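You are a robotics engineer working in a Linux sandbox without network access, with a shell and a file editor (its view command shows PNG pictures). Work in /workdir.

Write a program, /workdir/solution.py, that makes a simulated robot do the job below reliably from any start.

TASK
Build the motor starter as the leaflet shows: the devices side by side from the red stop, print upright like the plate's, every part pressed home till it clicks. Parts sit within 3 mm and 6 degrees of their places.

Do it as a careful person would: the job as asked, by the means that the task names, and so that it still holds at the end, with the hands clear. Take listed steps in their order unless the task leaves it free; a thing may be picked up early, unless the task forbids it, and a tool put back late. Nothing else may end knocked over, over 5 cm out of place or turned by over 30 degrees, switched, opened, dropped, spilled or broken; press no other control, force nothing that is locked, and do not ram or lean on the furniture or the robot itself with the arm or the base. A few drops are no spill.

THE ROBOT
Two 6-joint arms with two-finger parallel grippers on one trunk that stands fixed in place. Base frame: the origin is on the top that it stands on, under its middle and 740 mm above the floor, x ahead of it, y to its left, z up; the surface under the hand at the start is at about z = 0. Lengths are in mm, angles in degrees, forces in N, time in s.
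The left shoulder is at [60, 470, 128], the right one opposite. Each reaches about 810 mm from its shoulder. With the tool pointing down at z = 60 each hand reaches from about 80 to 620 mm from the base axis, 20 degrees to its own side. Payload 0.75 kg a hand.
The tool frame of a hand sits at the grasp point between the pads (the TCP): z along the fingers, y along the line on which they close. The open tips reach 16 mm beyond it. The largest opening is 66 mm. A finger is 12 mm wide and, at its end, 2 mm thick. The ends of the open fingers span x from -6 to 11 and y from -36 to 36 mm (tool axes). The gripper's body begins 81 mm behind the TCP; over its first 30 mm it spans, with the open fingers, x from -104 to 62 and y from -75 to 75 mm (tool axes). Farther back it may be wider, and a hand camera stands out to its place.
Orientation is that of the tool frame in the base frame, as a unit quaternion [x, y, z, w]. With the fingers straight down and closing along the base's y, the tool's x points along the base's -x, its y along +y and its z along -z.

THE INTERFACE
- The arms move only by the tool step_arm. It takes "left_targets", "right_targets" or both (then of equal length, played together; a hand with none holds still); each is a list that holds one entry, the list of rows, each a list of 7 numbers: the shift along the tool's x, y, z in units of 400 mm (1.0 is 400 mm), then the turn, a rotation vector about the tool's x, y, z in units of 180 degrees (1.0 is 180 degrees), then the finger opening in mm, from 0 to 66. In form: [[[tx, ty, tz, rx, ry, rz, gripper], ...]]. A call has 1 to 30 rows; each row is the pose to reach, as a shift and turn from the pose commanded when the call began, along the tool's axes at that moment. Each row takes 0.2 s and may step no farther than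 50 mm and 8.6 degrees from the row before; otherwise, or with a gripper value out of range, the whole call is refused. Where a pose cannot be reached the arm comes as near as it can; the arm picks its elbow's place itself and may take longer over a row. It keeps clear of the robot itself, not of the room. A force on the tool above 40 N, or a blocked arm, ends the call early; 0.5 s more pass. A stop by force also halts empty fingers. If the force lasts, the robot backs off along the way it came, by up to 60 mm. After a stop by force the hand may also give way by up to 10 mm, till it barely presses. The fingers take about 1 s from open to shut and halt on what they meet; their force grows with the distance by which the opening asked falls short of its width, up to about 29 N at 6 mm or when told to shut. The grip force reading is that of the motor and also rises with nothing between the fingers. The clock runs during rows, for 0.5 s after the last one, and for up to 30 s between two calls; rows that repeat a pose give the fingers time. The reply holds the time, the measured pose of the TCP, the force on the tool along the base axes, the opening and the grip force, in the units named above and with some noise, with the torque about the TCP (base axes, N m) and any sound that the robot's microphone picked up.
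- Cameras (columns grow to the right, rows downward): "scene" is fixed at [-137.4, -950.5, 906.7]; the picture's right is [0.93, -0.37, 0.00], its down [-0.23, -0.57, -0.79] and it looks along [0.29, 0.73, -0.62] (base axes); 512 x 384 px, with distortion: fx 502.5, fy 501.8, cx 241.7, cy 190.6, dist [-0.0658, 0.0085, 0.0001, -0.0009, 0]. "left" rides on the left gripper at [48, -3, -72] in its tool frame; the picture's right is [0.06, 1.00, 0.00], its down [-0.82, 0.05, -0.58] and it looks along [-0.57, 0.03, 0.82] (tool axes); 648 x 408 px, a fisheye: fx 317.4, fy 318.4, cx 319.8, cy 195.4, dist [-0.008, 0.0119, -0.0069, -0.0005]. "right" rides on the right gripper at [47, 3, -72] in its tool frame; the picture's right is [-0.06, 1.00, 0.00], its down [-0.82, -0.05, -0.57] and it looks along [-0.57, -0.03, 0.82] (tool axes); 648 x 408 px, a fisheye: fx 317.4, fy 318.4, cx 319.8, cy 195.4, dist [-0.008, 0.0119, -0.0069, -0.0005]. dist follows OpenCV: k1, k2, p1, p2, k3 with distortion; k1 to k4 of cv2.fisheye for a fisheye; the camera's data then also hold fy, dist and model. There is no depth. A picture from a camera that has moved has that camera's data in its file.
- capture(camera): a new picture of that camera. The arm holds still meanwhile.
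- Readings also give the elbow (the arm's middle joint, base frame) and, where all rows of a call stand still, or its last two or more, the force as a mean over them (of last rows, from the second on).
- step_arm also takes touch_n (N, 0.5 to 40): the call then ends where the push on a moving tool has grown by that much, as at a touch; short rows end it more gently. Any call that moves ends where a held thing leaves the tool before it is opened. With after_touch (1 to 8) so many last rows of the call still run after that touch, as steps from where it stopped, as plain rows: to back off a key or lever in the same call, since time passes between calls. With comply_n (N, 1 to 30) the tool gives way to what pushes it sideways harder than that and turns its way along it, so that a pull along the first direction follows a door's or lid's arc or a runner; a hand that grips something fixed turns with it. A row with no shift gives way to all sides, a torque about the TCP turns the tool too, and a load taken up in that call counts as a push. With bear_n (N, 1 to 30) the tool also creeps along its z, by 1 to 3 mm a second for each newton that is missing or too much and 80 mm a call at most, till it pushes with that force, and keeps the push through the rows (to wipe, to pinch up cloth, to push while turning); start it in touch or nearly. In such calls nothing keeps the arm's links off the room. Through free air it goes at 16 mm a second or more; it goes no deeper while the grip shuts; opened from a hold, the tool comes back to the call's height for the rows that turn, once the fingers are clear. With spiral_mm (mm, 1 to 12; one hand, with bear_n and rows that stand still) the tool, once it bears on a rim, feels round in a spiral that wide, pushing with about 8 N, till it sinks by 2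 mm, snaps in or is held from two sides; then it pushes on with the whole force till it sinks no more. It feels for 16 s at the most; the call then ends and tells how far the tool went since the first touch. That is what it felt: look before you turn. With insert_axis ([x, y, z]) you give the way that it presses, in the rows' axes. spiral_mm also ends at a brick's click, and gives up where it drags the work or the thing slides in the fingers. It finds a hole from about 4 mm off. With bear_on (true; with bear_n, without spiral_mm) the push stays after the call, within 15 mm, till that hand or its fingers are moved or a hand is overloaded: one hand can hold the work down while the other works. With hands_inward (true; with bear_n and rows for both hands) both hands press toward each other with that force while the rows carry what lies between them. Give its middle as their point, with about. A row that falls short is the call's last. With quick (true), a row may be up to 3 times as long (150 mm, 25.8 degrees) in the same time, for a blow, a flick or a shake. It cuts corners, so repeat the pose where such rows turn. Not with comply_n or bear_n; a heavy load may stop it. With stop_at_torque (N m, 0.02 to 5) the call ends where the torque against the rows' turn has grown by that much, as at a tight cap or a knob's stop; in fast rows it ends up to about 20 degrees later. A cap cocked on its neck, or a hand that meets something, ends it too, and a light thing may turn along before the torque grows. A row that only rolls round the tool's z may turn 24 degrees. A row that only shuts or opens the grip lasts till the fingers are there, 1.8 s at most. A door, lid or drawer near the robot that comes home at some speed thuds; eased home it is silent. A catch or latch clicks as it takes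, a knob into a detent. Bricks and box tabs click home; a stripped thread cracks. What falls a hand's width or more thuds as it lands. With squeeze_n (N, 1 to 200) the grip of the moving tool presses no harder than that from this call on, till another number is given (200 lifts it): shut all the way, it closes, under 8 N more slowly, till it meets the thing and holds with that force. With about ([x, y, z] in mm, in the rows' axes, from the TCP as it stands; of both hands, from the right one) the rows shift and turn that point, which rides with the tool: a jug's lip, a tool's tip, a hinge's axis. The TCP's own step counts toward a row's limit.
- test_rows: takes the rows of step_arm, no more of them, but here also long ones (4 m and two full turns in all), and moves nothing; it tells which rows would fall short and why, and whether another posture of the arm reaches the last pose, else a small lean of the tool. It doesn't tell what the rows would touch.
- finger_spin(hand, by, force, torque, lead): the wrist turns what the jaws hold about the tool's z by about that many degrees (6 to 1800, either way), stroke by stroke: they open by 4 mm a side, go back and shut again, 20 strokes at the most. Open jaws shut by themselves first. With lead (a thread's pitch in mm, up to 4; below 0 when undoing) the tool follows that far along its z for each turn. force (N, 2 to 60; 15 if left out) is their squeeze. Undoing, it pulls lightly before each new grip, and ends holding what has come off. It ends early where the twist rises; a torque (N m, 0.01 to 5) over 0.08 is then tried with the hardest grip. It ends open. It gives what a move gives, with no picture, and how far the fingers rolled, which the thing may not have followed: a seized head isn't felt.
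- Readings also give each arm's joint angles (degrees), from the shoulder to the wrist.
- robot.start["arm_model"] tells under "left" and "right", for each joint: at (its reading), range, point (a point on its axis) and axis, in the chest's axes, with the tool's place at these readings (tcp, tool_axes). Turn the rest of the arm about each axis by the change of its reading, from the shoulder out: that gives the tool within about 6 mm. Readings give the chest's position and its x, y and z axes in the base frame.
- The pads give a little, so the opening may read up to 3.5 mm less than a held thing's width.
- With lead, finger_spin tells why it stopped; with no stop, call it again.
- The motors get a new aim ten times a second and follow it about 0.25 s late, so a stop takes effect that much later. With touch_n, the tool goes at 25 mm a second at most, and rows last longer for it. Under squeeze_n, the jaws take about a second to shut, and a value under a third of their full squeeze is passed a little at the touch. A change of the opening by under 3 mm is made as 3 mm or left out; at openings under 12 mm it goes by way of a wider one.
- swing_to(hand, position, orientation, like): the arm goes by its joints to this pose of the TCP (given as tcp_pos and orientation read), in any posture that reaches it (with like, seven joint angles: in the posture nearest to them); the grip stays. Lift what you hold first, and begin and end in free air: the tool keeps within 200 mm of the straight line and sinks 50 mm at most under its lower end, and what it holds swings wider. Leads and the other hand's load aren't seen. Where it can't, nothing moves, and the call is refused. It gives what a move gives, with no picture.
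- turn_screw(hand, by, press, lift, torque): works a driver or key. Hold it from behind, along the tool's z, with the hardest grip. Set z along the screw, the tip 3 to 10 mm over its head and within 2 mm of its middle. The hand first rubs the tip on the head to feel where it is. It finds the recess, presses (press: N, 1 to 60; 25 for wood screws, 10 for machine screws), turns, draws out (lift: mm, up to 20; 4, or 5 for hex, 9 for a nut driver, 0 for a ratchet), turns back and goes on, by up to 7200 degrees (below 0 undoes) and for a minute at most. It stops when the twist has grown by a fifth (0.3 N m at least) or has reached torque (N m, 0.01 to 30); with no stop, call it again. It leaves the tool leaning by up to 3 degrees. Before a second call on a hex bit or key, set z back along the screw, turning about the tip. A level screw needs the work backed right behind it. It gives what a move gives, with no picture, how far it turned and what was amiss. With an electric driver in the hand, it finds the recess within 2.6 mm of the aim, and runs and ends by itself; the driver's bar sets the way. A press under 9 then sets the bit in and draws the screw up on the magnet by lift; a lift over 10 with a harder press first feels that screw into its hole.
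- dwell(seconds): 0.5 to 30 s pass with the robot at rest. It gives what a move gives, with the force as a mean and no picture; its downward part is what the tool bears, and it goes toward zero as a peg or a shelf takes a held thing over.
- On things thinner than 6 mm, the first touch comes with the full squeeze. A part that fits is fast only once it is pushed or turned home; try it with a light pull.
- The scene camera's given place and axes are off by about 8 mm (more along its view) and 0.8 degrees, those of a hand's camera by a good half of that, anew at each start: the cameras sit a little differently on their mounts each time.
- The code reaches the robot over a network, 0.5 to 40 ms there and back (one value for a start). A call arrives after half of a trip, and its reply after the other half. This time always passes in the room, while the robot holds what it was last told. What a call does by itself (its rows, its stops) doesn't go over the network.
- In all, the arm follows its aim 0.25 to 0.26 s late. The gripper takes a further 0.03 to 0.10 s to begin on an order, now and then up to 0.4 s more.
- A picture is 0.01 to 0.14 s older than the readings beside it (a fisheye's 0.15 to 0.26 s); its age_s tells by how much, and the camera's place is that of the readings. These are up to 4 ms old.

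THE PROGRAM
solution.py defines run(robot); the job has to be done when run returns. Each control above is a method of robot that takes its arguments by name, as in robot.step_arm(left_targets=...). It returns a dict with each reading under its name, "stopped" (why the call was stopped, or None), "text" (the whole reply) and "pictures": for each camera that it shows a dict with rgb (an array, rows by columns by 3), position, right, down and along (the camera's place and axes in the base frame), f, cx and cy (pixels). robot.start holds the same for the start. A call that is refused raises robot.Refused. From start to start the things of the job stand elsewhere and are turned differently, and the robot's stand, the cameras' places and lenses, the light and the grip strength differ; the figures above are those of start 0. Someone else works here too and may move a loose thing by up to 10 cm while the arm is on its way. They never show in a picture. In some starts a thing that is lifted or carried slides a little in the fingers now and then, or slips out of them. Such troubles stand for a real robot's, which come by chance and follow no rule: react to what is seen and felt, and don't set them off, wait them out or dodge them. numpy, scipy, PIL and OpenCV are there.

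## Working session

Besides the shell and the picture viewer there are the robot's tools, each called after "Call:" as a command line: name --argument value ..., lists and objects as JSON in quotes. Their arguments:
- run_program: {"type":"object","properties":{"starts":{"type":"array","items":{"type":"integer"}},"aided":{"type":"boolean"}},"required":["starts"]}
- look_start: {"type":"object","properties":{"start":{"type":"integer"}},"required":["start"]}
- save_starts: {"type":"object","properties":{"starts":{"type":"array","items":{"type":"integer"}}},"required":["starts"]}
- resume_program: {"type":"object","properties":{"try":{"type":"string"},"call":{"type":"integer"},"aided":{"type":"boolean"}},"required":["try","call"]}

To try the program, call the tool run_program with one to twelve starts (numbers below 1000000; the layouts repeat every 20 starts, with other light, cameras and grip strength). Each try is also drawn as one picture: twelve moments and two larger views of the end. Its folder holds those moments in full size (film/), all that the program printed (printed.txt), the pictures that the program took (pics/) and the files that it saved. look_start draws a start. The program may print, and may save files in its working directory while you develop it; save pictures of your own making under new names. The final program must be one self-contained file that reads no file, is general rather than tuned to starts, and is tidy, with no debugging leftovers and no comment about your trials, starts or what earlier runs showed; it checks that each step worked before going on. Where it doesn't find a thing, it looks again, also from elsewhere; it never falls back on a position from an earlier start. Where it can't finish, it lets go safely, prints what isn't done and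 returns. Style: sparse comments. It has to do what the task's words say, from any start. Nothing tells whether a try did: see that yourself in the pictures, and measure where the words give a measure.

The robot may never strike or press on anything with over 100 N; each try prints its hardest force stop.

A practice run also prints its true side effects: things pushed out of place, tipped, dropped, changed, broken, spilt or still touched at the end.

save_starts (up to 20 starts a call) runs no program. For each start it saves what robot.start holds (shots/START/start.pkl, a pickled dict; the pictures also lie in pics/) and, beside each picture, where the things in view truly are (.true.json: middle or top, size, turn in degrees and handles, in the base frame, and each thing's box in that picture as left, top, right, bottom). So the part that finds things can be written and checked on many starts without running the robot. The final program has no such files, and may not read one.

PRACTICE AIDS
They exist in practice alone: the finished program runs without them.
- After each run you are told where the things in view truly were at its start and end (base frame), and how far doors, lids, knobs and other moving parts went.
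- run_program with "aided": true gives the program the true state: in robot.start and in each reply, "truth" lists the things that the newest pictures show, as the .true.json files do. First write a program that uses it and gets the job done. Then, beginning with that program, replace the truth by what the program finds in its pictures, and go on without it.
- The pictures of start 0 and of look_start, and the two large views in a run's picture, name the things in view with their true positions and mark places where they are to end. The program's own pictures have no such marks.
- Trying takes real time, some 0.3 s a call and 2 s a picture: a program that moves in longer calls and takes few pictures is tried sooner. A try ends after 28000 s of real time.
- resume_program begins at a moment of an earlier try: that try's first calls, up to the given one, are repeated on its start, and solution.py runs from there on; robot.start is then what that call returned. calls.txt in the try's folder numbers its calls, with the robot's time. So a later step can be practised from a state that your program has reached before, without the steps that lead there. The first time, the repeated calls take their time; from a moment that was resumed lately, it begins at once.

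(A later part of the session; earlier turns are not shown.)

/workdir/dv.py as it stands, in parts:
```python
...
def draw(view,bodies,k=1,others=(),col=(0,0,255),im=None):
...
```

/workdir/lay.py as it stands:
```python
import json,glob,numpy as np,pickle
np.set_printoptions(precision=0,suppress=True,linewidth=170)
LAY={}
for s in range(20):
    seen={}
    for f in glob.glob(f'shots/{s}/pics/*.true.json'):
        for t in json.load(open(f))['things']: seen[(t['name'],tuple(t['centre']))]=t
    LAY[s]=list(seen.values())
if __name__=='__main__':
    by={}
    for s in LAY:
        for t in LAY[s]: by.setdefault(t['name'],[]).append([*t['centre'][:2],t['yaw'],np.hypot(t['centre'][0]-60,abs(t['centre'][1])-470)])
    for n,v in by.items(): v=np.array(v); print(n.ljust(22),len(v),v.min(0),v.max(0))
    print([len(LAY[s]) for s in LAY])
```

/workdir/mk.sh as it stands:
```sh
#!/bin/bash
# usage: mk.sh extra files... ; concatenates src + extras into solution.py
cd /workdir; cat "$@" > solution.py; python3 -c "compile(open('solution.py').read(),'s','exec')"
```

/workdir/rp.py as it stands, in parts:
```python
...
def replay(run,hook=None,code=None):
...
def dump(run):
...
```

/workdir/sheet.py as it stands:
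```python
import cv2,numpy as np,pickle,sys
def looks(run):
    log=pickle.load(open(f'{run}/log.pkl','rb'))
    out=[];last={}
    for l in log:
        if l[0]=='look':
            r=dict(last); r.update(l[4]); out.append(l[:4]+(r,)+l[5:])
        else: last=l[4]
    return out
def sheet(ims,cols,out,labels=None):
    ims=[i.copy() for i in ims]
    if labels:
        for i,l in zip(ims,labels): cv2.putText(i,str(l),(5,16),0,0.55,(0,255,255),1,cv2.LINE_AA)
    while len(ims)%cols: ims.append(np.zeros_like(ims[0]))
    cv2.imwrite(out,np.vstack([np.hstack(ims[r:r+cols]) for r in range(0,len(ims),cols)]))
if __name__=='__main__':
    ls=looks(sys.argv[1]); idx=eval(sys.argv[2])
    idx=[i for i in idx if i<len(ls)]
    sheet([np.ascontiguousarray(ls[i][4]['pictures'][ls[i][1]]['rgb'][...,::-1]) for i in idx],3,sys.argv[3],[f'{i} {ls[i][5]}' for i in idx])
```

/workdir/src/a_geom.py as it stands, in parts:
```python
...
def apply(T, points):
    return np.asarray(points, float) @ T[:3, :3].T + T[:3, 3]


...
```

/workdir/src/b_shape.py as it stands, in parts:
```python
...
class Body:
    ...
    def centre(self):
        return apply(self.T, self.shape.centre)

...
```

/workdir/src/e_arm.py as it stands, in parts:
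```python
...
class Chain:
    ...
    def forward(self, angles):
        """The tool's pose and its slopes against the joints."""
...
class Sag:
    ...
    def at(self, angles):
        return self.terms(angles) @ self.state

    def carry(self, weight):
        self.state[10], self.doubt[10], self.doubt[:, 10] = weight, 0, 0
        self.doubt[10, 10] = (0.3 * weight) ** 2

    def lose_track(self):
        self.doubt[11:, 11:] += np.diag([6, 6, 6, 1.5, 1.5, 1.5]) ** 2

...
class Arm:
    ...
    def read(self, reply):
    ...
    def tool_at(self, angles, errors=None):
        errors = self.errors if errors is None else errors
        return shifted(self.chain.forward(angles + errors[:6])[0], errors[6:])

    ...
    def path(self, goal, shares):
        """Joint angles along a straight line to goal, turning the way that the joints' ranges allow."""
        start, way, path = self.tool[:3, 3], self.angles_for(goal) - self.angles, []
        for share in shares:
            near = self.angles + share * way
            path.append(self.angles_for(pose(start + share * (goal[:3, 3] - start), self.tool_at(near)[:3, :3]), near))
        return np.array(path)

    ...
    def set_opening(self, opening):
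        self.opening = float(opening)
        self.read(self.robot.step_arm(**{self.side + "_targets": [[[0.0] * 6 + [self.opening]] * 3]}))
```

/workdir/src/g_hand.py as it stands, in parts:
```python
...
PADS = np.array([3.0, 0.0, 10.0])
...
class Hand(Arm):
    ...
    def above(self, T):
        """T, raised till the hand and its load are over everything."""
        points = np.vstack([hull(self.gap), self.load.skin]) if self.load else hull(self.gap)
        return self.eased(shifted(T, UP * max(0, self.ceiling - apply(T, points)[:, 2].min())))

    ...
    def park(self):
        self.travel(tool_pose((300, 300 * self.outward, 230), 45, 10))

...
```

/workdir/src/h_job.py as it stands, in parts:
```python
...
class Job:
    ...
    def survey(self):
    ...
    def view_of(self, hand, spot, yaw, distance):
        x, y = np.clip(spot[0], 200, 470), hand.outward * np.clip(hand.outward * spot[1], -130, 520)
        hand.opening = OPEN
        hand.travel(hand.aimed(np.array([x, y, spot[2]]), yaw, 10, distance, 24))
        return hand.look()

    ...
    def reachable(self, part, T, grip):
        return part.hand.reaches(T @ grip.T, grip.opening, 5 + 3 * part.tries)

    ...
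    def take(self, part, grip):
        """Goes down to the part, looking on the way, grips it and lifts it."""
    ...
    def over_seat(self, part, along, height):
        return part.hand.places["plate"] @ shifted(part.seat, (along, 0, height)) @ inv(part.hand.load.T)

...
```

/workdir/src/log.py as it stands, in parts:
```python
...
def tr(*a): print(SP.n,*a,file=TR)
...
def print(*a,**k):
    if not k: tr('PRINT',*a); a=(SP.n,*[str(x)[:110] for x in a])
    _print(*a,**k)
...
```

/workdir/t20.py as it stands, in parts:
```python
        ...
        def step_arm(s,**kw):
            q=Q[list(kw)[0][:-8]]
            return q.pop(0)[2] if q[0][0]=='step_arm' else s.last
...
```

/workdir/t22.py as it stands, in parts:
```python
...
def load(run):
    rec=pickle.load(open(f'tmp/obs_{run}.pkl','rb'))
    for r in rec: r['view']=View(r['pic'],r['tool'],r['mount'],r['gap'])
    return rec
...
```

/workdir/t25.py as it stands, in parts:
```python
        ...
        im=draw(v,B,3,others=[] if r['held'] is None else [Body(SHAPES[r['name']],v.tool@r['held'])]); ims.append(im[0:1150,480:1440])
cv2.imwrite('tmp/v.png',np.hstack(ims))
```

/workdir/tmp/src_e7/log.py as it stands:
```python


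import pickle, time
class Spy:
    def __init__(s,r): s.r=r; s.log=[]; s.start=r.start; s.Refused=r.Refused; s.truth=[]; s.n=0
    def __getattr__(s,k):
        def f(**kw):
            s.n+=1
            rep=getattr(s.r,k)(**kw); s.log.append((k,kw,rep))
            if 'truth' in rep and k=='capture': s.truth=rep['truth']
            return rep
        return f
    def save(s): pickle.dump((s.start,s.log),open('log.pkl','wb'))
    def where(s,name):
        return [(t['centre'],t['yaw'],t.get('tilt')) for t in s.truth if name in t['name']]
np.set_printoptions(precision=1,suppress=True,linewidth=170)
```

Call:
run_program --starts '[8,13,7,9,10,11]' --aided true

```text
start 8: the program ran to its end; ended at 1263 s after 806 calls; force stops 0; side effects: none; picture: runs/014_start8/film.png
truly, at the start (base frame, mm): circuit breaker middle [225.0, 350.0, 44.0], turned -84.0 degrees; fuse holder middle [229.0, 275.0, 43.0], turned -91.0 degrees; rail contactor middle [233.0, 204.0, 42.0], turned -85.0 degrees; blue timer middle [354.0, 369.0, 42.0], turned -89.0 degrees; relay socket middle [358.0, 307.0, 27.0], turned -82.0 degrees; grey terminal middle [218.0, -256.0, 31.0], turned -96.0 degrees; grey terminal middle [210.0, -308.0, 31.0], turned -103.0 degrees; grey terminal middle [201.0, -359.0, 31.0], turned -97.0 degrees; blue terminal middle [193.0, -412.0, 31.0], turned -101.0 degrees; earth terminal middle [302.0, -270.0, 31.0], turned -94.0 degrees; end stop middle [293.0, -324.0, 27.0], turned -96.0 degrees; fuse carrier middle [284.0, -384.0, 19.0], turned -95.0 degrees; auxiliary block middle [362.0, 225.0, 20.0], turned -83.0 degrees; orange relay middle [379.0, -313.0, 25.0], turned -95.0 degrees; yellow marker middle [366.0, -397.0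, 19.0], turned -95.0 degrees; mounting plate middle [270.0, -25.0, 24.0], turned -90.0 degrees
truly, at the end (base frame, mm): circuit breaker middle [270.0, 68.0, 49.0], turned -90.0 degrees; fuse holder middle [270.0, 33.0, 48.0], turned -90.0 degrees; rail contactor middle [270.0, 1.0, 47.0], turned -90.0 degrees; blue timer middle [270.0, -32.0, 47.0], turned -90.0 degrees; relay socket middle [270.0, -55.0, 32.0], turned -90.0 degrees; grey terminal middle [270.0, -100.0, 36.0], turned -90.0 degrees; grey terminal middle [270.0, -75.0, 36.0], turned -90.0 degrees; grey terminal middle [270.0, -88.0, 36.0], turned -90.0 degrees; blue terminal middle [270.0, -113.0, 36.0], turned -90.0 degrees; earth terminal middle [270.0, -125.0, 36.0], turned -90.0 degrees; end stop middle [270.0, -139.0, 32.0], turned -90.0 degrees; fuse carrier middle [270.0, 33.0, 89.0], turned -90.0 degrees; auxiliary block middle [342.0, 285.0, 20.0], turned 90.0 degrees; orange relay middle [379.0, -313.0, 25.0], turned -95.0 degrees; yellow marker middle [366.0, -397.0, 19.0], turned -95.0 degrees; switchgear kit board middle [297.0, 284.0, 4.0], turned -87.0 degrees
56 fuse holder: it isn't where it was
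388 auxiliary block: it isn't where it was
405 auxiliary block: the grip missed
416 auxiliary block: out of reach
621 auxiliary block: no free place to set it down
721 auxiliary block: it doesn't click
754 auxiliary block: it doesn't click
792 auxiliary block: it doesn't click
792 Stopping: the auxiliary block can't be fitted
806 Not done: auxiliary block, relay, marker
calls 806 t 1263.5 cpu 149

start 13: the program ran to its end; ended at 763 s after 437 calls; force stops 0; side effects: none; picture: runs/014_start13/film.png
truly, at the start (base frame, mm): circuit breaker middle [214.0, 363.0, 44.0], turned -84.0 degrees; fuse holder middle [218.0, 288.0, 43.0], turned -91.0 degrees; rail contactor middle [222.0, 217.0, 42.0], turned -85.0 degrees; blue timer middle [343.0, 383.0, 42.0], turned -89.0 degrees; relay socket middle [346.0, 321.0, 27.0], turned -82.0 degrees; grey terminal middle [204.0, -249.0, 31.0], turned -86.0 degrees; grey terminal middle [205.0, -301.0, 31.0], turned -93.0 degrees; grey terminal middle [206.0, -353.0, 31.0], turned -87.0 degrees; blue terminal middle [207.0, -407.0, 31.0], turned -91.0 degrees; earth terminal middle [289.0, -247.0, 31.0], turned -84.0 degrees; end stop middle [290.0, -302.0, 27.0], turned -86.0 degrees; fuse carrier middle [291.0, -362.0, 19.0], turned -85.0 degrees; auxiliary block middle [351.0, 239.0, 20.0], turned -83.0 degrees; orange relay middle [373.0, -276.0, 25.0], turned -85.0 degrees; yellow marker middle [374.0, -361.0, 19.0], turned -85.0 degrees; mounting plate middle [270.0, -25.0, 24.0], turned -90.0 degrees
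truly, at the end (base frame, mm): circuit breaker middle [270.0, 69.0, 49.0], turned -90.0 degrees; fuse holder middle [270.0, 33.0, 48.0], turned -90.0 degrees; rail contactor middle [270.0, 1.0, 47.0], turned -90.0 degrees; blue timer middle [270.0, -32.0, 47.0], turned -90.0 degrees; relay socket middle [270.0, -55.0, 32.0], turned -90.0 degrees; grey terminal middle [270.0, -87.0, 36.0], turned -90.0 degrees; grey terminal middle [270.0, -75.0, 36.0], turned -90.0 degrees; grey terminal middle [270.0, -100.0, 36.0], turned -90.0 degrees; blue terminal middle [270.0, -112.0, 36.0], turned -90.0 degrees; earth terminal middle [270.0, -125.0, 36.0], turned -90.0 degrees; end stop middle [270.0, -138.0, 32.0], turned -90.0 degrees; fuse carrier middle [270.0, 33.0, 89.0], turned -90.0 degrees; auxiliary block middle [270.0, 1.0, 90.0], turned -90.0 degrees; orange relay middle [270.0, -55.0, 63.0], turned -90.0 degrees; yellow marker middle [270.0, -138.0, 57.0], turned -90.0 degrees; switchgear kit board middle [286.0, 297.0, 4.0], turned -87.0 degrees
437 Every part has clicked home and was seen in its place.
calls 437 t 762.6 cpu 47

start 7: the program ran to its end; ended at 757 s after 421 calls; force stops 0; side effects: none; picture: runs/014_start7/film.png
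truly, at the start (base frame, mm): circuit breaker middle [210.0, 345.0, 44.0], turned -80.0 degrees; fuse holder middle [219.0, 270.0, 43.0], turned -87.0 degrees; rail contactor middle [228.0, 200.0, 42.0], turned -81.0 degrees; blue timer middle [337.0, 373.0, 42.0], turned -85.0 degrees; relay socket middle [345.0, 311.0, 27.0], turned -78.0 degrees; grey terminal middle [240.0, -255.0, 31.0], turned -88.0 degrees; grey terminal middle [239.0, -307.0, 31.0], turned -95.0 degrees; grey terminal middle [238.0, -359.0, 31.0], turned -89.0 degrees; blue terminal middle [238.0, -413.0, 31.0], turned -93.0 degrees; earth terminal middle [325.0, -257.0, 31.0], turned -86.0 degrees; end stop middle [324.0, -312.0, 27.0], turned -88.0 degrees; fuse carrier middle [323.0, -372.0, 19.0], turned -87.0 degrees; auxiliary block middle [356.0, 230.0, 20.0], turned -79.0 degrees; orange relay middle [407.0, -288.0, 25.0], turned -87.0 degrees; yellow marker middle [406.0, -373.0, 19.0], turned -87.0 degrees; mounting plate middle [270.0, -25.0, 24.0], turned -90.0 degrees
truly, at the end (base frame, mm): circuit breaker middle [270.0, 69.0, 49.0], turned -90.0 degrees; fuse holder middle [270.0, 33.0, 48.0], turned -90.0 degrees; rail contactor middle [270.0, 1.0, 47.0], turned -90.0 degrees; blue timer middle [270.0, -32.0, 47.0], turned -90.0 degrees; relay socket middle [270.0, -55.0, 32.0], turned -90.0 degrees; grey terminal middle [270.0, -87.0, 36.0], turned -89.0 degrees; grey terminal middle [270.0, -100.0, 36.0], turned -90.0 degrees; grey terminal middle [270.0, -75.0, 36.0], turned -90.0 degrees; blue terminal middle [270.0, -112.0, 36.0], turned -90.0 degrees; earth terminal middle [270.0, -125.0, 36.0], turned -89.0 degrees; end stop middle [270.0, -138.0, 32.0],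 turned -90.0 degrees; fuse carrier middle [270.0, 33.0, 89.0], turned -90.0 degrees; auxiliary block middle [270.0, 1.0, 90.0], turned -90.0 degrees; orange relay middle [270.0, -55.0, 63.0], turned -90.0 degrees; yellow marker middle [270.0, -138.0, 57.0], turned -90.0 degrees; terminal kit board middle [319.0, -337.0, 4.0], turned -91.0 degrees
421 Every part has clicked home and was seen in its place.
calls 421 t 756.9 cpu 56

start 9: the program ran to its end; ended at 345 s after 159 calls; force stops 0; side effects: none; picture: runs/014_start9/film.png
truly, at the start (base frame, mm): circuit breaker middle [211.0, 346.0, 44.0], turned -82.0 degrees; fuse holder middle [217.0, 272.0, 43.0], turned -89.0 degrees; rail contactor middle [223.0, 201.0, 42.0], turned -83.0 degrees; blue timer middle [340.0, 369.0, 42.0], turned -87.0 degrees; relay socket middle [345.0, 307.0, 27.0], turned -80.0 degrees; grey terminal middle [230.0, -255.0, 31.0], turned -87.0 degrees; grey terminal middle [230.0, -307.0, 31.0], turned -94.0 degrees; grey terminal middle [230.0, -359.0, 31.0], turned -88.0 degrees; blue terminal middle [230.0, -413.0, 31.0], turned -92.0 degrees; earth terminal middle [315.0, -255.0, 31.0], turned -85.0 degrees; end stop middle [315.0, -310.0, 27.0], turned -87.0 degrees; fuse carrier middle [315.0, -370.0, 19.0], turned -86.0 degrees; auxiliary block middle [351.0, 225.0, 20.0], turned -81.0 degrees; orange relay middle [398.0, -285.0, 25.0], turned -86.0 degrees; yellow marker middle [398.0, -370.0, 19.0], turned -86.0 degrees; mounting plate middle [270.0, -25.0, 24.0], turned -90.0 degrees
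truly, at the end (base frame, mm): circuit breaker middle [270.0, 69.0, 49.0], turned -90.0 degrees; fuse holder middle [217.0, 272.0, 43.0], turned -89.0 degrees; rail contactor middle [223.0, 201.0, 42.0], turned -83.0 degrees; blue timer middle [339.0, 369.0, 42.0], turned -87.0 degrees; relay socket middle [345.0, 307.0, 27.0], turned -80.0 degrees; grey terminal middle [230.0, -255.0, 31.0], turned -87.0 degrees; grey terminal middle [230.0, -307.0, 31.0], turned -94.0 degrees; grey terminal middle [230.0, -359.0, 31.0], turned -88.0 degrees; blue terminal middle [230.0, -413.0, 31.0], turned -92.0 degrees; earth terminal middle [315.0, -255.0, 31.0], turned -85.0 degrees; end stop middle [315.0, -310.0, 27.0], turned -87.0 degrees; fuse carrier middle [315.0, -370.0, 19.0], turned -86.0 degrees; auxiliary block middle [351.0, 225.0, 20.0], turned -81.0 degrees; orange relay middle [398.0, -285.0, 25.0], turned -86.0 degrees; yellow marker middle [398.0, -370.0, 19.0], turned -86.0 degrees; terminal kit board middle [310.0, -335.0, 4.0], turned -90.0 degrees
56 fuse holder: it isn't where it was
71 fuse holder: the grip missed
88 fuse holder: the grip missed
105 fuse holder: the grip missed
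123 fuse holder: the grip missed
140 fuse holder: the grip missed
156 fuse holder: the grip missed
156 Stopping: the fuse holder can't be fitted
159 Not done: fuse holder, contactor, timer, relay socket, grey terminal, grey terminal, grey terminal, blue termi
calls 159 t 345.1 cpu 94

start 10: the program ran to its end; ended at 744 s after 417 calls; force stops 0; side effects: none; picture: runs/014_start10/film.png
truly, at the start (base frame, mm): circuit breaker middle [237.0, 359.0, 44.0], turned -84.0 degrees; fuse holder middle [242.0, 284.0, 43.0], turned -91.0 degrees; rail contactor middle [246.0, 213.0, 42.0], turned -85.0 degrees; blue timer middle [366.0, 379.0, 42.0], turned -89.0 degrees; relay socket middle [370.0, 317.0, 27.0], turned -82.0 degrees; grey terminal middle [230.0, -255.0, 31.0], turned -87.0 degrees; grey terminal middle [230.0, -307.0, 31.0], turned -94.0 degrees; grey terminal middle [230.0, -359.0, 31.0], turned -88.0 degrees; blue terminal middle [230.0, -413.0, 31.0], turned -92.0 degrees; earth terminal middle [315.0, -255.0, 31.0], turned -85.0 degrees; end stop middle [315.0, -310.0, 27.0], turned -87.0 degrees; fuse carrier middle [315.0, -370.0, 19.0], turned -86.0 degrees; auxiliary block middle [375.0, 235.0, 20.0], turned -83.0 degrees; orange relay middle [398.0, -285.0, 25.0], turned -86.0 degrees; yellow marker middle [398.0, -370.0, 19.0], turned -86.0 degrees; mounting plate middle [270.0, -25.0, 24.0], turned -90.0 degrees
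truly, at the end (base frame, mm): circuit breaker middle [270.0, 69.0, 49.0], turned -90.0 degrees; fuse holder middle [271.0, 33.0, 48.0], turned -90.0 degrees; rail contactor middle [270.0, 1.0, 47.0], turned -90.0 degrees; blue timer middle [271.0, -31.0, 47.0], turned -90.0 degrees; relay socket middle [270.0, -55.0, 32.0], turned -90.0 degrees; grey terminal middle [270.0, -100.0, 36.0], turned -90.0 degrees; grey terminal middle [270.0, -87.0, 36.0], turned -90.0 degrees; grey terminal middle [270.0, -75.0, 36.0], turned -90.0 degrees; blue terminal middle [270.0, -112.0, 36.0], turned -90.0 degrees; earth terminal middle [270.0, -125.0, 36.0], turned -90.0 degrees; end stop middle [270.0, -138.0, 32.0], turned -90.0 degrees; fuse carrier middle [271.0, 33.0, 89.0], turned -90.0 degrees; auxiliary block middle [270.0, 1.0, 90.0], turned -90.0 degrees; yellow marker middle [270.0, -138.0, 57.0], turned -91.0 degrees; switchgear kit board middle [309.0, 293.0, 4.0], turned -87.0 degrees; terminal kit board middle [310.0, -335.0, 4.0], turned -90.0 degrees
417 Every part has clicked home and was seen in its place.
calls 417 t 744.4 cpu 61

start 11: the program ran to its end; ended at 783 s after 448 calls; force stops 0; side effects: none; picture: runs/014_start11/film.png
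truly, at the start (base frame, mm): circuit breaker middle [228.0, 336.0, 44.0], turned -88.0 degrees; fuse holder middle [226.0, 261.0, 43.0], turned -95.0 degrees; rail contactor middle [225.0, 190.0, 42.0], turned -89.0 degrees; blue timer middle [358.0, 345.0, 42.0], turned -93.0 degrees; relay socket middle [357.0, 283.0, 27.0], turned -86.0 degrees; grey terminal middle [223.0, -257.0, 31.0], turned -91.0 degrees; grey terminal middle [220.0, -309.0, 31.0], turned -98.0 degrees; grey terminal middle [216.0, -360.0, 31.0], turned -92.0 degrees; blue terminal middle [212.0, -414.0, 31.0], turned -96.0 degrees; earth terminal middle [308.0, -263.0, 31.0], turned -89.0 degrees; end stop middle [304.0, -317.0, 27.0], turned -91.0 degrees; fuse carrier middle [300.0, -377.0, 19.0], turned -90.0 degrees; auxiliary block middle [355.0, 201.0, 20.0], turned -87.0 degrees; orange relay middle [389.0, -298.0, 25.0], turned -90.0 degrees; yellow marker middle [383.0, -383.0, 19.0], turned -90.0 degrees; mounting plate middle [270.0, -25.0, 24.0], turned -90.0 degrees
truly, at the end (base frame, mm): circuit breaker middle [270.0, 68.0, 49.0], turned -90.0 degrees; fuse holder middle [270.0, 33.0, 48.0], turned -90.0 degrees; rail contactor middle [270.0, 1.0, 47.0], turned -90.0 degrees; blue timer middle [270.0, -31.0, 47.0], turned -90.0 degrees; relay socket middle [270.0, -55.0, 32.0], turned -90.0 degrees; grey terminal middle [270.0, -75.0, 36.0], turned -90.0 degrees; grey terminal middle [270.0, -88.0, 36.0], turned -90.0 degrees; grey terminal middle [270.0, -100.0, 36.0], turned -90.0 degrees; blue terminal middle [270.0, -113.0, 36.0], turned -90.0 degrees; earth terminal middle [270.0, -125.0, 36.0], turned -90.0 degrees; end stop middle [270.0, -139.0, 32.0],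 turned -90.0 degrees; fuse carrier middle [270.0, 33.0, 89.0], turned -90.0 degrees; auxiliary block middle [270.0, 1.0, 90.0], turned -90.0 degrees; orange relay middle [270.0, -55.0, 63.0], turned -90.0 degrees; yellow marker middle [270.0, -139.0, 57.0], turned -90.0 degrees; switchgear kit board middle [294.0, 265.0, 4.0], turned -91.0 degrees
448 Every part has clicked home and was seen in its place.
calls 448 t 782.9 cpu 45
```

```bash
cd /workdir; grep -n "seen\|FIND\|match\|PRINT\|TAKE\|PUT" runs/014_start9/trace.txt | cut -d: -f2- | cut -c1-170 | sed -n 10,44p; echo; awk '($1>=52 && $1<=66) || ($1>=384 && $1<=470)' runs/014_start8/trace.txt | grep -v " test " | cut -c1-170 | head -50
```

```text
25  seen circuit breaker 0.74 [203.1 345.   45.2] [  0.   -0.  -83.3] ([211.0, 346.0, 44.0], -82.0, 0)
25  seen fuse holder 0.77 [209.6 199.8  42. ] [ -0.    0.  -93.4] ([217.0, 272.0, 43.0], -89.0, 0)
25  seen timer 0.73 [331.8 365.6  40.7] [  0.  -0. -88.] ([340.0, 369.0, 42.0], -87.0, 0)
25  seen relay socket 0.60 [336.7 304.5  26.6] [  0.   -0.  -81.2] ([345.0, 307.0, 27.0], -80.0, 0)
25  seen auxiliary block 0.77 [341.6 224.8  21.1] [  0.   -0.  -81.6] ([351.0, 225.0, 20.0], -81.0, 0)
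26 TAKE circuit breaker std
28  seen circuit breaker 0.74 [202.2 346.5  44.9] [  0.    0.  -83.5] ([211.0, 346.0, 44.0], -82.0, 0)
30  seen circuit breaker 0.72 [202.4 346.3  44.8] [ -0.    0.  -83.3] ([211.0, 346.0, 44.0], -82.0, 0)
54 TAKE fuse holder std
56 PRINT fuse holder: it isn't where it was
56 FIND fuse holder [209.6 199.8  42. ]
58  match 100 0.62 (array([217.6, 147.9,  40.8]), array([67.6, 71.9, 71.8])) ([217.0, 272.0, 43.0], -89.0, 0)
60  match 0 0.56 (array([237.6, 135.5,  35.9]), array([ 132.4, -121.5,    0.5])) ([217.0, 272.0, 43.0], -89.0, 0)
60  seen fuse holder 0.56 [237.6 135.5  35.9] [121.7 132.7  -0. ] ([217.0, 272.0, 43.0], -89.0, 0)
64 TAKE fuse holder [  0.   -4.7  23.8 -19.6 -19.6 -88.4]
66  seen fuse holder 0.39 [225.4 138.8  36.1] [-123.6 -130.9   -0. ] ([217.0, 272.0, 43.0], -89.0, 0)
68  seen fuse holder 0.32 [215.8 137.5  36.2] [-123.  -131.4   -0. ] ([217.0, 272.0, 43.0], -89.0, 0)
71 PRINT fuse holder: the grip missed
72 FIND fuse holder [215.8 137.5  36.2]
74  match 100 0.37 (array([233.3, 134.2,  37.2]), array([-131.6,  122.6,    0.4])) ([217.0, 272.0, 43.0], -89.0, 0)
76  match 0 0.35 (array([261. , 131.7,  42. ]), array([-127.4,  119.8,   -1.7])) ([217.0, 272.0, 43.0], -89.0, 0)
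76  seen fuse holder 0.35 [261.  131.7  42. ] [122.5 130.2   7.9] ([217.0, 272.0, 43.0], -89.0, 0)
80 TAKE fuse holder [  0.    4.7  23.8  19.6  19.6 -88.4]
82  seen fuse holder 0.47 [264.6 139.3  42.6] [123.8 129.7   9. ] ([217.0, 272.0, 43.0], -89.0, 0)
84  seen fuse holder 0.38 [270.8 139.   43.4] [123.8 129.5   9.1] ([217.0, 272.0, 43.0], -89.0, 0)
88 PRINT fuse holder: the grip missed
89 FIND fuse holder [270.8 139.   43.4]
91  match 100 0.38 (array([242.3, 134.4,  36.9]), array([-131.7,  122.7,    0.8])) ([217.0, 272.0, 43.0], -89.0, 0)
93  match 0 0.30 (array([240.4, 131.6,  39.1]), array([-127.1,  122.5,    2.6])) ([217.0, 272.0, 43.0], -89.0, 0)
93  seen fuse holder 0.30 [240.4 131.6  39.1] [-124.9 -129.6   -0. ] ([217.0, 272.0, 43.0], -89.0, 0)
97 TAKE fuse holder [  0.    0.   22.8  -0.   -0.  -90. ]
99  seen fuse holder 0.49 [230.  139.7  39.2] [-123.5 -131.    -0. ] ([217.0, 272.0, 43.0], -89.0, 0)
101  seen fuse holder 0.43 [219.1 138.2  39.3] [123.1 131.3   0. ] ([217.0, 272.0, 43.0], -89.0, 0)
105 PRINT fuse holder: the grip missed
106 FIND fuse holder [219.1 138.2  39.3]

53  DONE circuit breaker [-0.   0.2  0.6  0.2 -0.5 -0.3] 0.57 nominal y 68.5 ([270.0, 69.0, 49.0], -90.0, 0) t 130.4
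54 TAKE fuse holder std
56 PRINT fuse holder: it isn't where it was
56 FIND fuse holder [238.6 201.6  42.1]
58  match 100 0.55 (array([231.1, 278.5,  45.2]), array([ 0.5,  0.1, 91. ])) ([229.0, 275.0, 43.0], -91.0, 0)
60  match 0 0.58 (array([231.9, 279.4,  44. ]), array([ 0. , -0.1, 90.5])) ([229.0, 275.0, 43.0], -91.0, 0)
60  seen fuse holder 0.58 [231.9 279.4  44. ] [  0.    0.  -89.5] ([229.0, 275.0, 43.0], -91.0, 0)
61 TAKE fuse holder std
63  seen fuse holder 0.58 [232.3 279.2  44.5] [  0.    0.  -89.2] ([229.0, 275.0, 43.0], -91.0, 0)
65  seen fuse holder 0.60 [232.4 279.4  44.2] [  0.   -0.  -89.3] ([229.0, 275.0, 43.0], -91.0, 0)
384 TAKE auxiliary block std
386  seen auxiliary block 0.74 [366.  231.2  22.3] [  0.    0.  -81.4] ([362.0, 225.0, 20.0], -83.0, 0)
388 PRINT auxiliary block: it isn't where it was
389 FIND auxiliary block [366.  231.2  22.3]
391  match 100 0.81 (array([327.2, 117.4,  23.9]), array([   1.5, -179.9,   -0.1])) ([363.0, 297.0, 20.0], -82.0, 0)
393  match 0 0.52 (array([329.4,  88.1,  32.1]), array([ 69.3, -68.1, -68.8])) ([363.0, 297.0, 20.0], -82.0, 0)
393  seen auxiliary block 0.52 [329.4  88.1  32.1] [ 69.8 -68.5 -68.5] ([363.0, 297.0, 20.0], -82.0, 0)
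397 TAKE auxiliary block [  0.   10.2   7.3  50.5 -50.5  79.3]
399  seen auxiliary block 0.44 [333.6  80.2  28.8] [ 63.6 -65.3 -68.8] ([363.0, 297.0, 20.0], -82.0, 0)
401  seen auxiliary block 0.37 [336.7  80.2  28.1] [ 63.8 -64.9 -68.4] ([363.0, 297.0, 20.0], -82.0, 0)
405 PRINT auxiliary block: the grip missed
406 FIND auxiliary block [336.7  80.2  28.1]
408  match 100 0.35 (array([330.6,  12.2,  29. ]), array([-0.9, 89.5,  0.9])) ([363.0, 297.0, 20.0], -82.0, 0)
410  match 0 0.58 (array([330.5, -19.3,  26. ]), array([ 127.6,    1.9, -125.3])) ([363.0, 297.0, 20.0], -82.0, 0)
410  seen auxiliary block 0.58 [330.5 -19.3  26. ] [  1.3 -90.    1.3] ([363.0, 297.0, 20.0], -82.0, 0)
414 TAKE auxiliary block [ 10.2   0.    7.3   0.  -65.    0. ]
416  seen auxiliary block 0.46 [332.  -10.1  10.9] [  0.2 -90.    0.2] ([363.0, 297.0, 20.0], -82.0, 0)
416 PRINT auxiliary block: out of reach
417 FIND auxiliary block [332.  -10.1  10.9]
419  match 100 0.22 (array([259.2,  29.4,  89.7]), array([  0.6,   0.3, -80.1])) ([363.0, 297.0, 20.0], -82.0, 0)
421  match 0 0.05 (array([253.7,  -1.8,  89.3]), array([  0.3,   0.4, -87.9])) ([363.0, 297.0, 20.0], -82.0, 0)
423  match 150 0.40 (array([192.6, -93.5,  11.6]), array([ 123.4, -121.5,   -8.7])) ([363.0, 297.0, 20.0], -82.0, 0)
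425  match 0 0.00 None ([363.0, 297.0, 20.0], -82.0, 0)
427  match 200 0.85 (array([365. , 303.4,  22.3]), array([-137.1,  115.5,   -0.9])) ([363.0, 297.0, 20.0], -82.0, 0)
429  match 0 0.88 (array([365.5, 303.2,  22.9]), array([-135.8,  116.5,    0. ])) ([363.0, 297.0, 20.0], -82.0, 0)
429  seen auxiliary block 0.88 [365.5 303.2  22.9] [-117.2 -136.6   -0. ] ([363.0, 297.0, 20.0], -82.0, 0)
434 TAKE auxiliary block [  0.    0.    0.8  -0.   -0.  -90. ]
436  seen auxiliary block 0.89 [365.6 302.8  23.2] [116.6 137.2   0. ] ([363.0, 297.0, 20.0], -82.0, 0)
438  seen auxiliary block 0.86 [366.6 303.1  21.2] [116.3 137.4  -0. ] ([363.0, 297.0, 20.0], -82.0, 0)
441 PUT auxiliary block [ 344.4  292.2   32.  -179.5  -13.7    0. ]
463 TAKE auxiliary block [  0.    0.    0.8  -0.   -0.  -90. ]
465  seen auxiliary block 0.88 [344.9 291.2  22.1] [179.5  13.4   0. ] ([342.0, 287.0, 20.0], -173.0, 0)
467  seen auxiliary block 0.83 [344.8 292.1  21.2] [179.5  13.5  -0. ] ([342.0, 287.0, 20.0], -173.0, 0)
```

```bash
cd /workdir; for s in 8 13 7 10 11; do echo $s $(grep -h DONE runs/014_start$s/trace.txt | sed -E 's/.*\] (0\.[0-9]+) nominal y (\S+) \(\[([0-9.]+), (\S+), .*, ([0-9]+)\) t.*/\1:\5/' | tr '\n' ' '); done; for s in 8 9 13 7 10 11; do echo $s $(grep -h " seen" runs/014_start$s/trace.txt | sed -E 's/^[0-9]+  seen (.*) (0\.[0-9]+|1\.[0-9]+) .*/\1=\2/' | awk -F= '{if(!($1 in m)||$2<m[$1])m[$1]=$2} END{for(k in m)printf "%s %s; ",substr(k,1,8),m[k]}'); done
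```

```text
8 0.57:0 0.43:1 0.50:0 0.21:4 0.32:1 0.52:0 0.49:0 0.50:0 0.59:0 0.60:0 0.51:0 0.81:0
13 0.55:0 0.41:1 0.47:0 0.50:2 0.28:0 0.56:0 0.48:0 0.49:0 0.60:0 0.62:0 0.50:0 0.74:0 0.73:0 0.80:0 0.80:0
7 0.62:0 0.42:1 0.51:0 0.50:2 0.33:1 0.55:0 0.54:0 0.51:0 0.55:0 0.57:0 0.57:0 0.78:0 0.75:0 0.83:0 0.82:0
10 0.53:0 0.41:2 0.42:0 0.53:1 0.23:0 0.53:0 0.48:0 0.46:0 0.59:0 0.60:0 0.51:0 0.77:1 0.72:0 0.81:0 0.80:0
11 0.57:0 0.43:1 0.49:0 0.21:4 0.26:1 0.52:0 0.47:0 0.49:0 0.58:0 0.59:0 0.52:0 0.77:0 0.77:0 0.87:0 0.82:0
8 fuse car 0.82; circuit 0.70; auxiliar 0.2; relay 0.76; earth te 0.66; grey ter 0.73; marker 0.70; auxiliar 0.37; timer 0.73; end stop 0.72; blue ter 0.63; contacto 0.49; relay so 0.36; fuse hol 0.58; auxiliar 1.3;
9 fuse car 0.95; circuit 0.72; relay 0.77; earth te 0.74; grey ter 0.77; marker 0.63; auxiliar 0.77; timer 0.73; end stop 0.82; blue ter 0.63; relay so 0.60; fuse hol 0.29; fuse hol 0.9;
13 fuse car 0.81; circuit 0.69; 437 PRIN ; relay 0.76; earth te 0.64; grey ter 0.74; marker 0.68; auxiliar 0.73; timer 0.70; end stop 0.73; blue ter 0.50; contacto 0.48; relay so 0.35; fuse hol 0.55;
7 fuse car 0.76; circuit 0.69; relay 0.81; earth te 0.63; grey ter 0.74; marker 0.70; auxiliar 0.74; timer 0.73; end stop 0.75; blue ter 0.65; contacto 0.49; relay so 0.42; fuse hol 0.51; 421 PRIN ;
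10 fuse car 0.79; circuit 0.67; relay 0.85; 417 PRIN ; earth te 0.61; grey ter 0.74; marker 0.68; auxiliar 0.72; timer 0.68; end stop 0.73; blue ter 0.65; contacto 0.40; relay so 0.31; fuse hol 0.56;
11 fuse car 0.84; circuit 0.70; relay 0.82; earth te 0.66; grey ter 0.78; marker 0.64; auxiliar 0.72; timer 0.70; end stop 0.72; blue ter 0.66; contacto 0.43; 448 PRIN ; relay so 0.40; fuse hol 0.57;
```

```bash
cd /workdir; cat > t30.py <<'E'
import sys; from rp import *; import dv,cv2
ims=[]
def hook(G,r):
    sc=G['scan']
    def scan(view,shape,cells,rests,others):
        m=sc(view,shape,cells,rests,others)
        if shape is G['SHAPES']['fuse holder'] and m[1] is not None and len(ims)<6:
            im=dv.draw(view,[m[1]],1,others=others); cv2.putText(im,'%d %.2f'%(r.n,m[0]),(10,30),0,.8,(0,0,255),2); ims.append(im)
        if r.n>60: raise RuntimeError
        return m
    G['scan']=scan
replay('014_start9',hook)
while len(ims)<6: ims.append(ims[0]*0)
cv2.imwrite('tmp/v.png',np.vstack([np.hstack(ims[:3]),np.hstack(ims[3:6])]))
E
python3 t30.py
```

```text
end RuntimeError()
```

View /workdir/tmp/v.png

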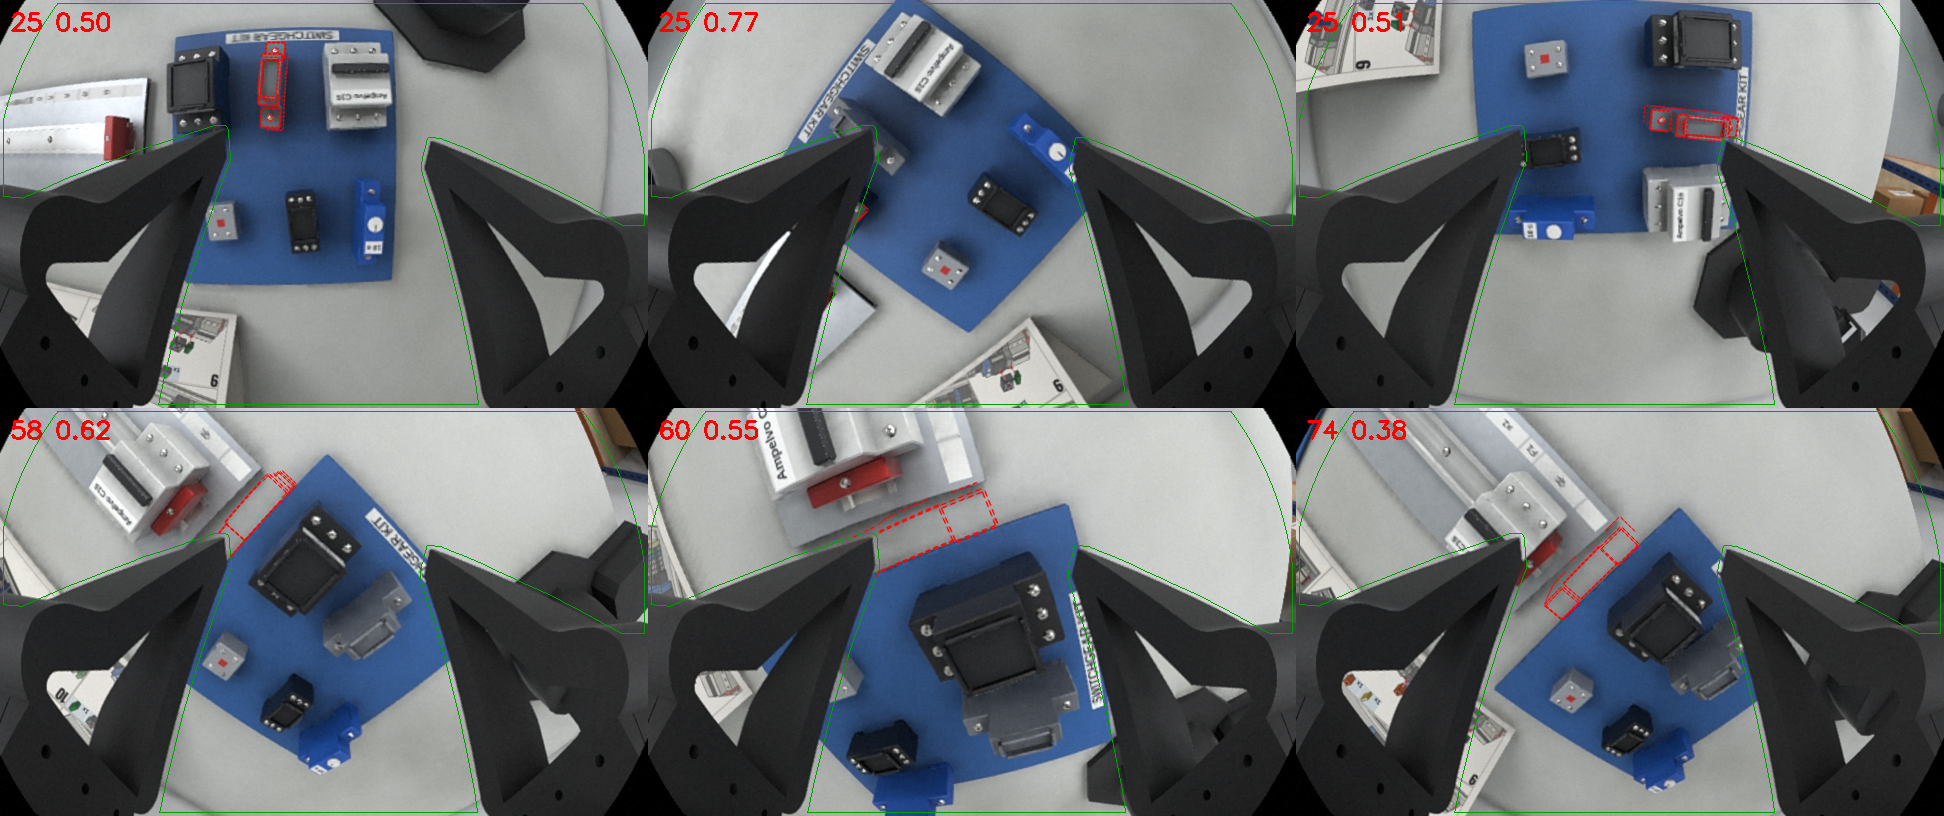

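```bash
cd /workdir; cat > tmp/drop.py <<'E'

def build(self):
    self.survey(); rng=np.random.default_rng(int(self.parts[0].centre[0]*100)); data=[]
    for side,idx in (('left',(12,4,3,1)),('right',(14,13,11,10,9,5))):
        H=self.hands[side]
        for i in idx:
            p=self.parts[i]; H.ceiling=100
            if p.lost: continue
            try:
                if not self.reachable(p,p.T,p.grip): continue
                H.sag.carry(0); self.take(p,p.grip)
                goal=H.above(self.over_seat(p,8,0)); path=H.path(goal,np.linspace(0,1,14)[1:])
                k=int(rng.integers(1,10)); aims=path-np.array([H.sag.at(a) for a in path])
                rows=H.rows(aims,0)
                for r in rows[side+'_targets'][0][k:]: r[6]=66.0
                H.read(H.robot.step_arm(**rows)); H.aim=H.angles if H.stopped else aims[-1]; H.command=H.chain.forward(H.aim)[0]; H.sag.lose_track()
                H.load=None; H.sag.carry(0); H.set_opening(66); p.lost=True
                tr('DROP',p.name,k,apply(H.tool_at(path[k]),PADS))
            except Trouble as t: tr('trouble',p.name,t); H.load=None; H.set_opening(66)
        for spot in ((300,300),(280,160),(270,30)):
            for yaw,dist in ((45,280),(-20,300),(100,280),(70,200)):
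                try: v=self.view_of(H,np.array([spot[0],spot[1]*H.outward,0]),yaw,dist)
                except Trouble: continue
                data.append(dict(side=side,pic=v.lens,tool=v.tool,mount=v.mount,gap=v.gap,truth=SP.truth,places=dict(H.places),spot=spot,yaw=yaw))
        H.park()
    pickle.dump(data,open('views.pkl','wb'))
Job.build=build
E
./mk.sh src/[a-h]_*.py src/log.py tmp/drop.py
```

```text
(no output)
```

Call:
run_program --starts '[12,14,15]' --aided true

```text
start 12: the program ran to its end; ended at 393 s after 189 calls; force stops 0; side effects: none; picture: runs/015_start12/film.png
truly, at the start (base frame, mm): circuit breaker middle [224.0, 362.0, 44.0], turned -82.0 degrees; fuse holder middle [230.0, 287.0, 43.0], turned -89.0 degrees; rail contactor middle [236.0, 216.0, 42.0], turned -83.0 degrees; blue timer middle [353.0, 384.0, 42.0], turned -87.0 degrees; relay socket middle [358.0, 322.0, 27.0], turned -80.0 degrees; grey terminal middle [230.0, -245.0, 31.0], turned -88.0 degrees; grey terminal middle [229.0, -297.0, 31.0], turned -95.0 degrees; grey terminal middle [227.0, -349.0, 31.0], turned -89.0 degrees; blue terminal middle [226.0, -403.0, 31.0], turned -93.0 degrees; earth terminal middle [315.0, -247.0, 31.0], turned -86.0 degrees; end stop middle [314.0, -302.0, 27.0], turned -88.0 degrees; fuse carrier middle [312.0, -362.0, 19.0], turned -87.0 degrees; auxiliary block middle [364.0, 241.0, 20.0], turned -81.0 degrees; orange relay middle [397.0, -279.0, 25.0], turned -87.0 degrees; yellow marker middle [395.0, -364.0, 19.0], turned -87.0 degrees; mounting plate middle [270.0, -25.0, 24.0], turned -90.0 degrees
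truly, at the end (base frame, mm): circuit breaker middle [224.0, 362.0, 44.0], turned -82.0 degrees; fuse holder middle [237.0, 160.0, 15.0], turned -89.0 degrees; rail contactor middle [235.0, 219.0, 42.0], turned -87.0 degrees; blue timer middle [340.0, 326.0, 42.0], turned -87.0 degrees; relay socket middle [406.0, 256.0, 27.0], turned -4.0 degrees; grey terminal middle [230.0, -245.0, 31.0], turned -88.0 degrees; grey terminal middle [87.0, -76.0, 6.0], turned -179.0 degrees; grey terminal middle [227.0, -349.0, 31.0], turned -89.0 degrees; blue terminal middle [226.0, -403.0, 31.0], turned -93.0 degrees; earth terminal middle [435.0, -236.0, 33.0], turned -90.0 degrees; end stop middle [325.0, -194.0, 12.0], turned 89.0 degrees; fuse carrier middle [338.0, -328.0, 23.0], turned -79.0 degrees; auxiliary block middle [313.0, 160.0, 12.0], turned 84.0 degrees; orange relay middle [464.0, -212.0, 18.0], turned -90.0 degrees; yellow marker middle [467.0, -243.0, 14.0], turned -90.0 degrees; switchgear kit board middle [298.0, 297.0, 4.0], turned -85.0 degrees
189 Not done: circuit breaker, fuse holder, contactor, timer, relay socket, grey terminal, grey terminal, grey ter
calls 189 t 393.2 cpu 28

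start 14: the program ran to its end; ended at 391 s after 188 calls; force stops 0; side effects: none; picture: runs/015_start14/film.png
truly, at the start (base frame, mm): circuit breaker middle [239.0, 363.0, 44.0], turned -83.0 degrees; fuse holder middle [245.0, 289.0, 43.0], turned -90.0 degrees; rail contactor middle [250.0, 218.0, 42.0], turned -84.0 degrees; blue timer middle [368.0, 385.0, 42.0], turned -88.0 degrees; relay socket middle [372.0, 323.0, 27.0], turned -81.0 degrees; grey terminal middle [228.0, -247.0, 31.0], turned -92.0 degrees; grey terminal middle [224.0, -299.0, 31.0], turned -99.0 degrees; grey terminal middle [219.0, -351.0, 31.0], turned -93.0 degrees; blue terminal middle [214.0, -405.0, 31.0], turned -97.0 degrees; earth terminal middle [313.0, -255.0, 31.0], turned -90.0 degrees; end stop middle [308.0, -309.0, 27.0], turned -92.0 degrees; fuse carrier middle [303.0, -369.0, 19.0], turned -91.0 degrees; auxiliary block middle [379.0, 241.0, 20.0], turned -82.0 degrees; orange relay middle [393.0, -292.0, 25.0], turned -91.0 degrees; yellow marker middle [386.0, -376.0, 19.0], turned -91.0 degrees; mounting plate middle [270.0, -25.0, 24.0], turned -90.0 degrees
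truly, at the end (base frame, mm): circuit breaker middle [239.0, 363.0, 44.0], turned -83.0 degrees; fuse holder middle [-6.0, 90.0, 35.0], turned -96.0 degrees; rail contactor middle [250.0, 218.0, 42.0], turned -84.0 degrees; blue timer middle [423.0, 62.0, 9.0], turned 102.0 degrees; relay socket middle [356.0, 245.0, 27.0], turned -86.0 degrees; grey terminal middle [154.0, -259.0, 11.0], turned -6.0 degrees; grey terminal middle [224.0, -299.0, 31.0], turned -99.0 degrees; grey terminal middle [219.0, -351.0, 31.0], turned -93.0 degrees; blue terminal middle [214.0, -405.0, 31.0], turned -97.0 degrees; earth terminal middle [269.0, -248.0, 14.0], turned -79.0 degrees; end stop middle [270.0, -204.0, 14.0], turned -95.0 degrees; fuse carrier middle [83.0, -108.0, 11.0], turned -88.0 degrees; auxiliary block middle [311.0, 79.0, 24.0], turned -92.0 degrees; orange relay middle [340.0, -192.0, 17.0], turned -98.0 degrees; yellow marker middle [374.0, -348.0, 19.0], turned -97.0 degrees; switchgear kit board middle [312.0, 299.0, 4.0], turned -86.0 degrees
188 Not done: circuit breaker, fuse holder, contactor, timer, relay socket, grey terminal, grey terminal, grey ter
calls 188 t 391.1 cpu 28

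start 15: the program ran to its end; ended at 392 s after 188 calls; force stops 0; side effects: none; picture: runs/015_start15/film.png
truly, at the start (base frame, mm): circuit breaker middle [222.0, 335.0, 44.0], turned -87.0 degrees; fuse holder middle [222.0, 260.0, 43.0], turned -94.0 degrees; rail contactor middle [223.0, 189.0, 42.0], turned -88.0 degrees; blue timer middle [351.0, 348.0, 42.0], turned -92.0 degrees; relay socket middle [352.0, 286.0, 27.0], turned -85.0 degrees; grey terminal middle [230.0, -244.0, 31.0], turned -97.0 degrees; grey terminal middle [221.0, -295.0, 31.0], turned -104.0 degrees; grey terminal middle [212.0, -346.0, 31.0], turned -98.0 degrees; blue terminal middle [203.0, -399.0, 31.0], turned -102.0 degrees; earth terminal middle [313.0, -258.0, 31.0], turned -95.0 degrees; end stop middle [304.0, -312.0, 27.0], turned -97.0 degrees; fuse carrier middle [294.0, -371.0, 19.0], turned -96.0 degrees; auxiliary block middle [352.0, 204.0, 20.0], turned -86.0 degrees; orange relay middle [390.0, -301.0, 25.0], turned -96.0 degrees; yellow marker middle [376.0, -385.0, 19.0], turned -96.0 degrees; switchgear kit board middle [290.0, 265.0, 4.0], turned -90.0 degrees
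truly, at the end (base frame, mm): circuit breaker middle [222.0, 335.0, 44.0], turned -87.0 degrees; fuse holder middle [464.0, 167.0, 52.0], turned -94.0 degrees; rail contactor middle [222.0, 189.0, 42.0], turned -88.0 degrees; blue timer middle [315.0, 134.0, 35.0], turned -89.0 degrees; relay socket middle [378.0, 78.0, 19.0], turned 12.0 degrees; grey terminal middle [230.0, -244.0, 31.0], turned -97.0 degrees; grey terminal middle [228.0, -281.0, 31.0], turned -103.0 degrees; grey terminal middle [212.0, -346.0, 31.0], turned -98.0 degrees; blue terminal middle [203.0, -399.0, 31.0], turned -102.0 degrees; earth terminal middle [294.0, -202.0, 23.0], turned -92.0 degrees; end stop middle [425.0, -201.0, 7.0], turned -112.0 degrees; fuse carrier middle [225.0, -621.0, 6.0], turned 10.0 degrees; auxiliary block middle [321.0, 104.0, 24.0], turned -89.0 degrees; orange relay middle [369.0, -263.0, 25.0], turned -95.0 degrees; yellow marker middle [356.0, -330.0, 19.0], turned -95.0 degrees; switchgear kit board middle [290.0, 265.0, 4.0], turned -90.0 degrees
188 Not done: circuit breaker, fuse holder, contactor, timer, relay socket, grey terminal, grey terminal, grey ter
calls 188 t 392.1 cpu 27
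```

```bash
cd /workdir; grep -h "DROP\|>>" runs/015_start12/trace.txt | cut -c1-120 | head -14; cat > t31.py <<'E'
from dv import *
ims=[]
for s in (12,14,15):
    D=pickle.load(open(f'runs/015_start{s}/views.pkl','rb'))
    for side in ('left','right'):
        d=[d for d in D if d['side']==side and d['spot']==(280,160) and d['yaw']==45][0]
        ims.append(d['pic']['rgb'][...,::-1])
print(D[3]['truth'][:3])
cv2.imwrite('tmp/v.png',np.vstack([np.hstack(ims[0::2]),np.hstack(ims[1::2])]))
E
python3 t31.py
```

```text
35    >> thud None
36 DROP auxiliary block 6 [324.4 106.6 115. ]
48 DROP relay socket 5 [329.8 140.5 123.7]
61 DROP timer 2 [343.8 282.3 151.7]
71    >> thud None
72 DROP fuse holder 8 [268.2 103.5 152. ]
108 DROP marker 7 [ 308.7 -230.   115.6]
118    >> thud None
119 DROP relay 3 [ 348.5 -211.4  123.8]
129    >> thud None
130 DROP fuse carrier 1 [ 295.1 -302.5  117.4]
140    >> thud None
141 DROP end stop 7 [ 277.7 -208.7  125.5]
150    >> thud None
[{'name': 'circuit breaker', 'centre': [222.0, 335.0, 44.0], 'size': [52.0, 80.0, 73.0], 'yaw': -87.0, 'tilt': 0, 'foot_top_z': [8.0, 81.0]}, {'name': 'fuse holder', 'centre': [464.0, 167.0, 52.0], 'size': [18.0, 80.0, 70.0], 'yaw': -94.0, 'tilt': 52, 'foot_top_z': [-1.0, 105.0]}, {'name': 'rail contactor', 'centre': [222.0, 189.0, 42.0], 'size': [45.0, 80.0, 68.0], 'yaw': -88.0, 'tilt': 0, 'foot_top_z': [8.0, 77.0]}]
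```

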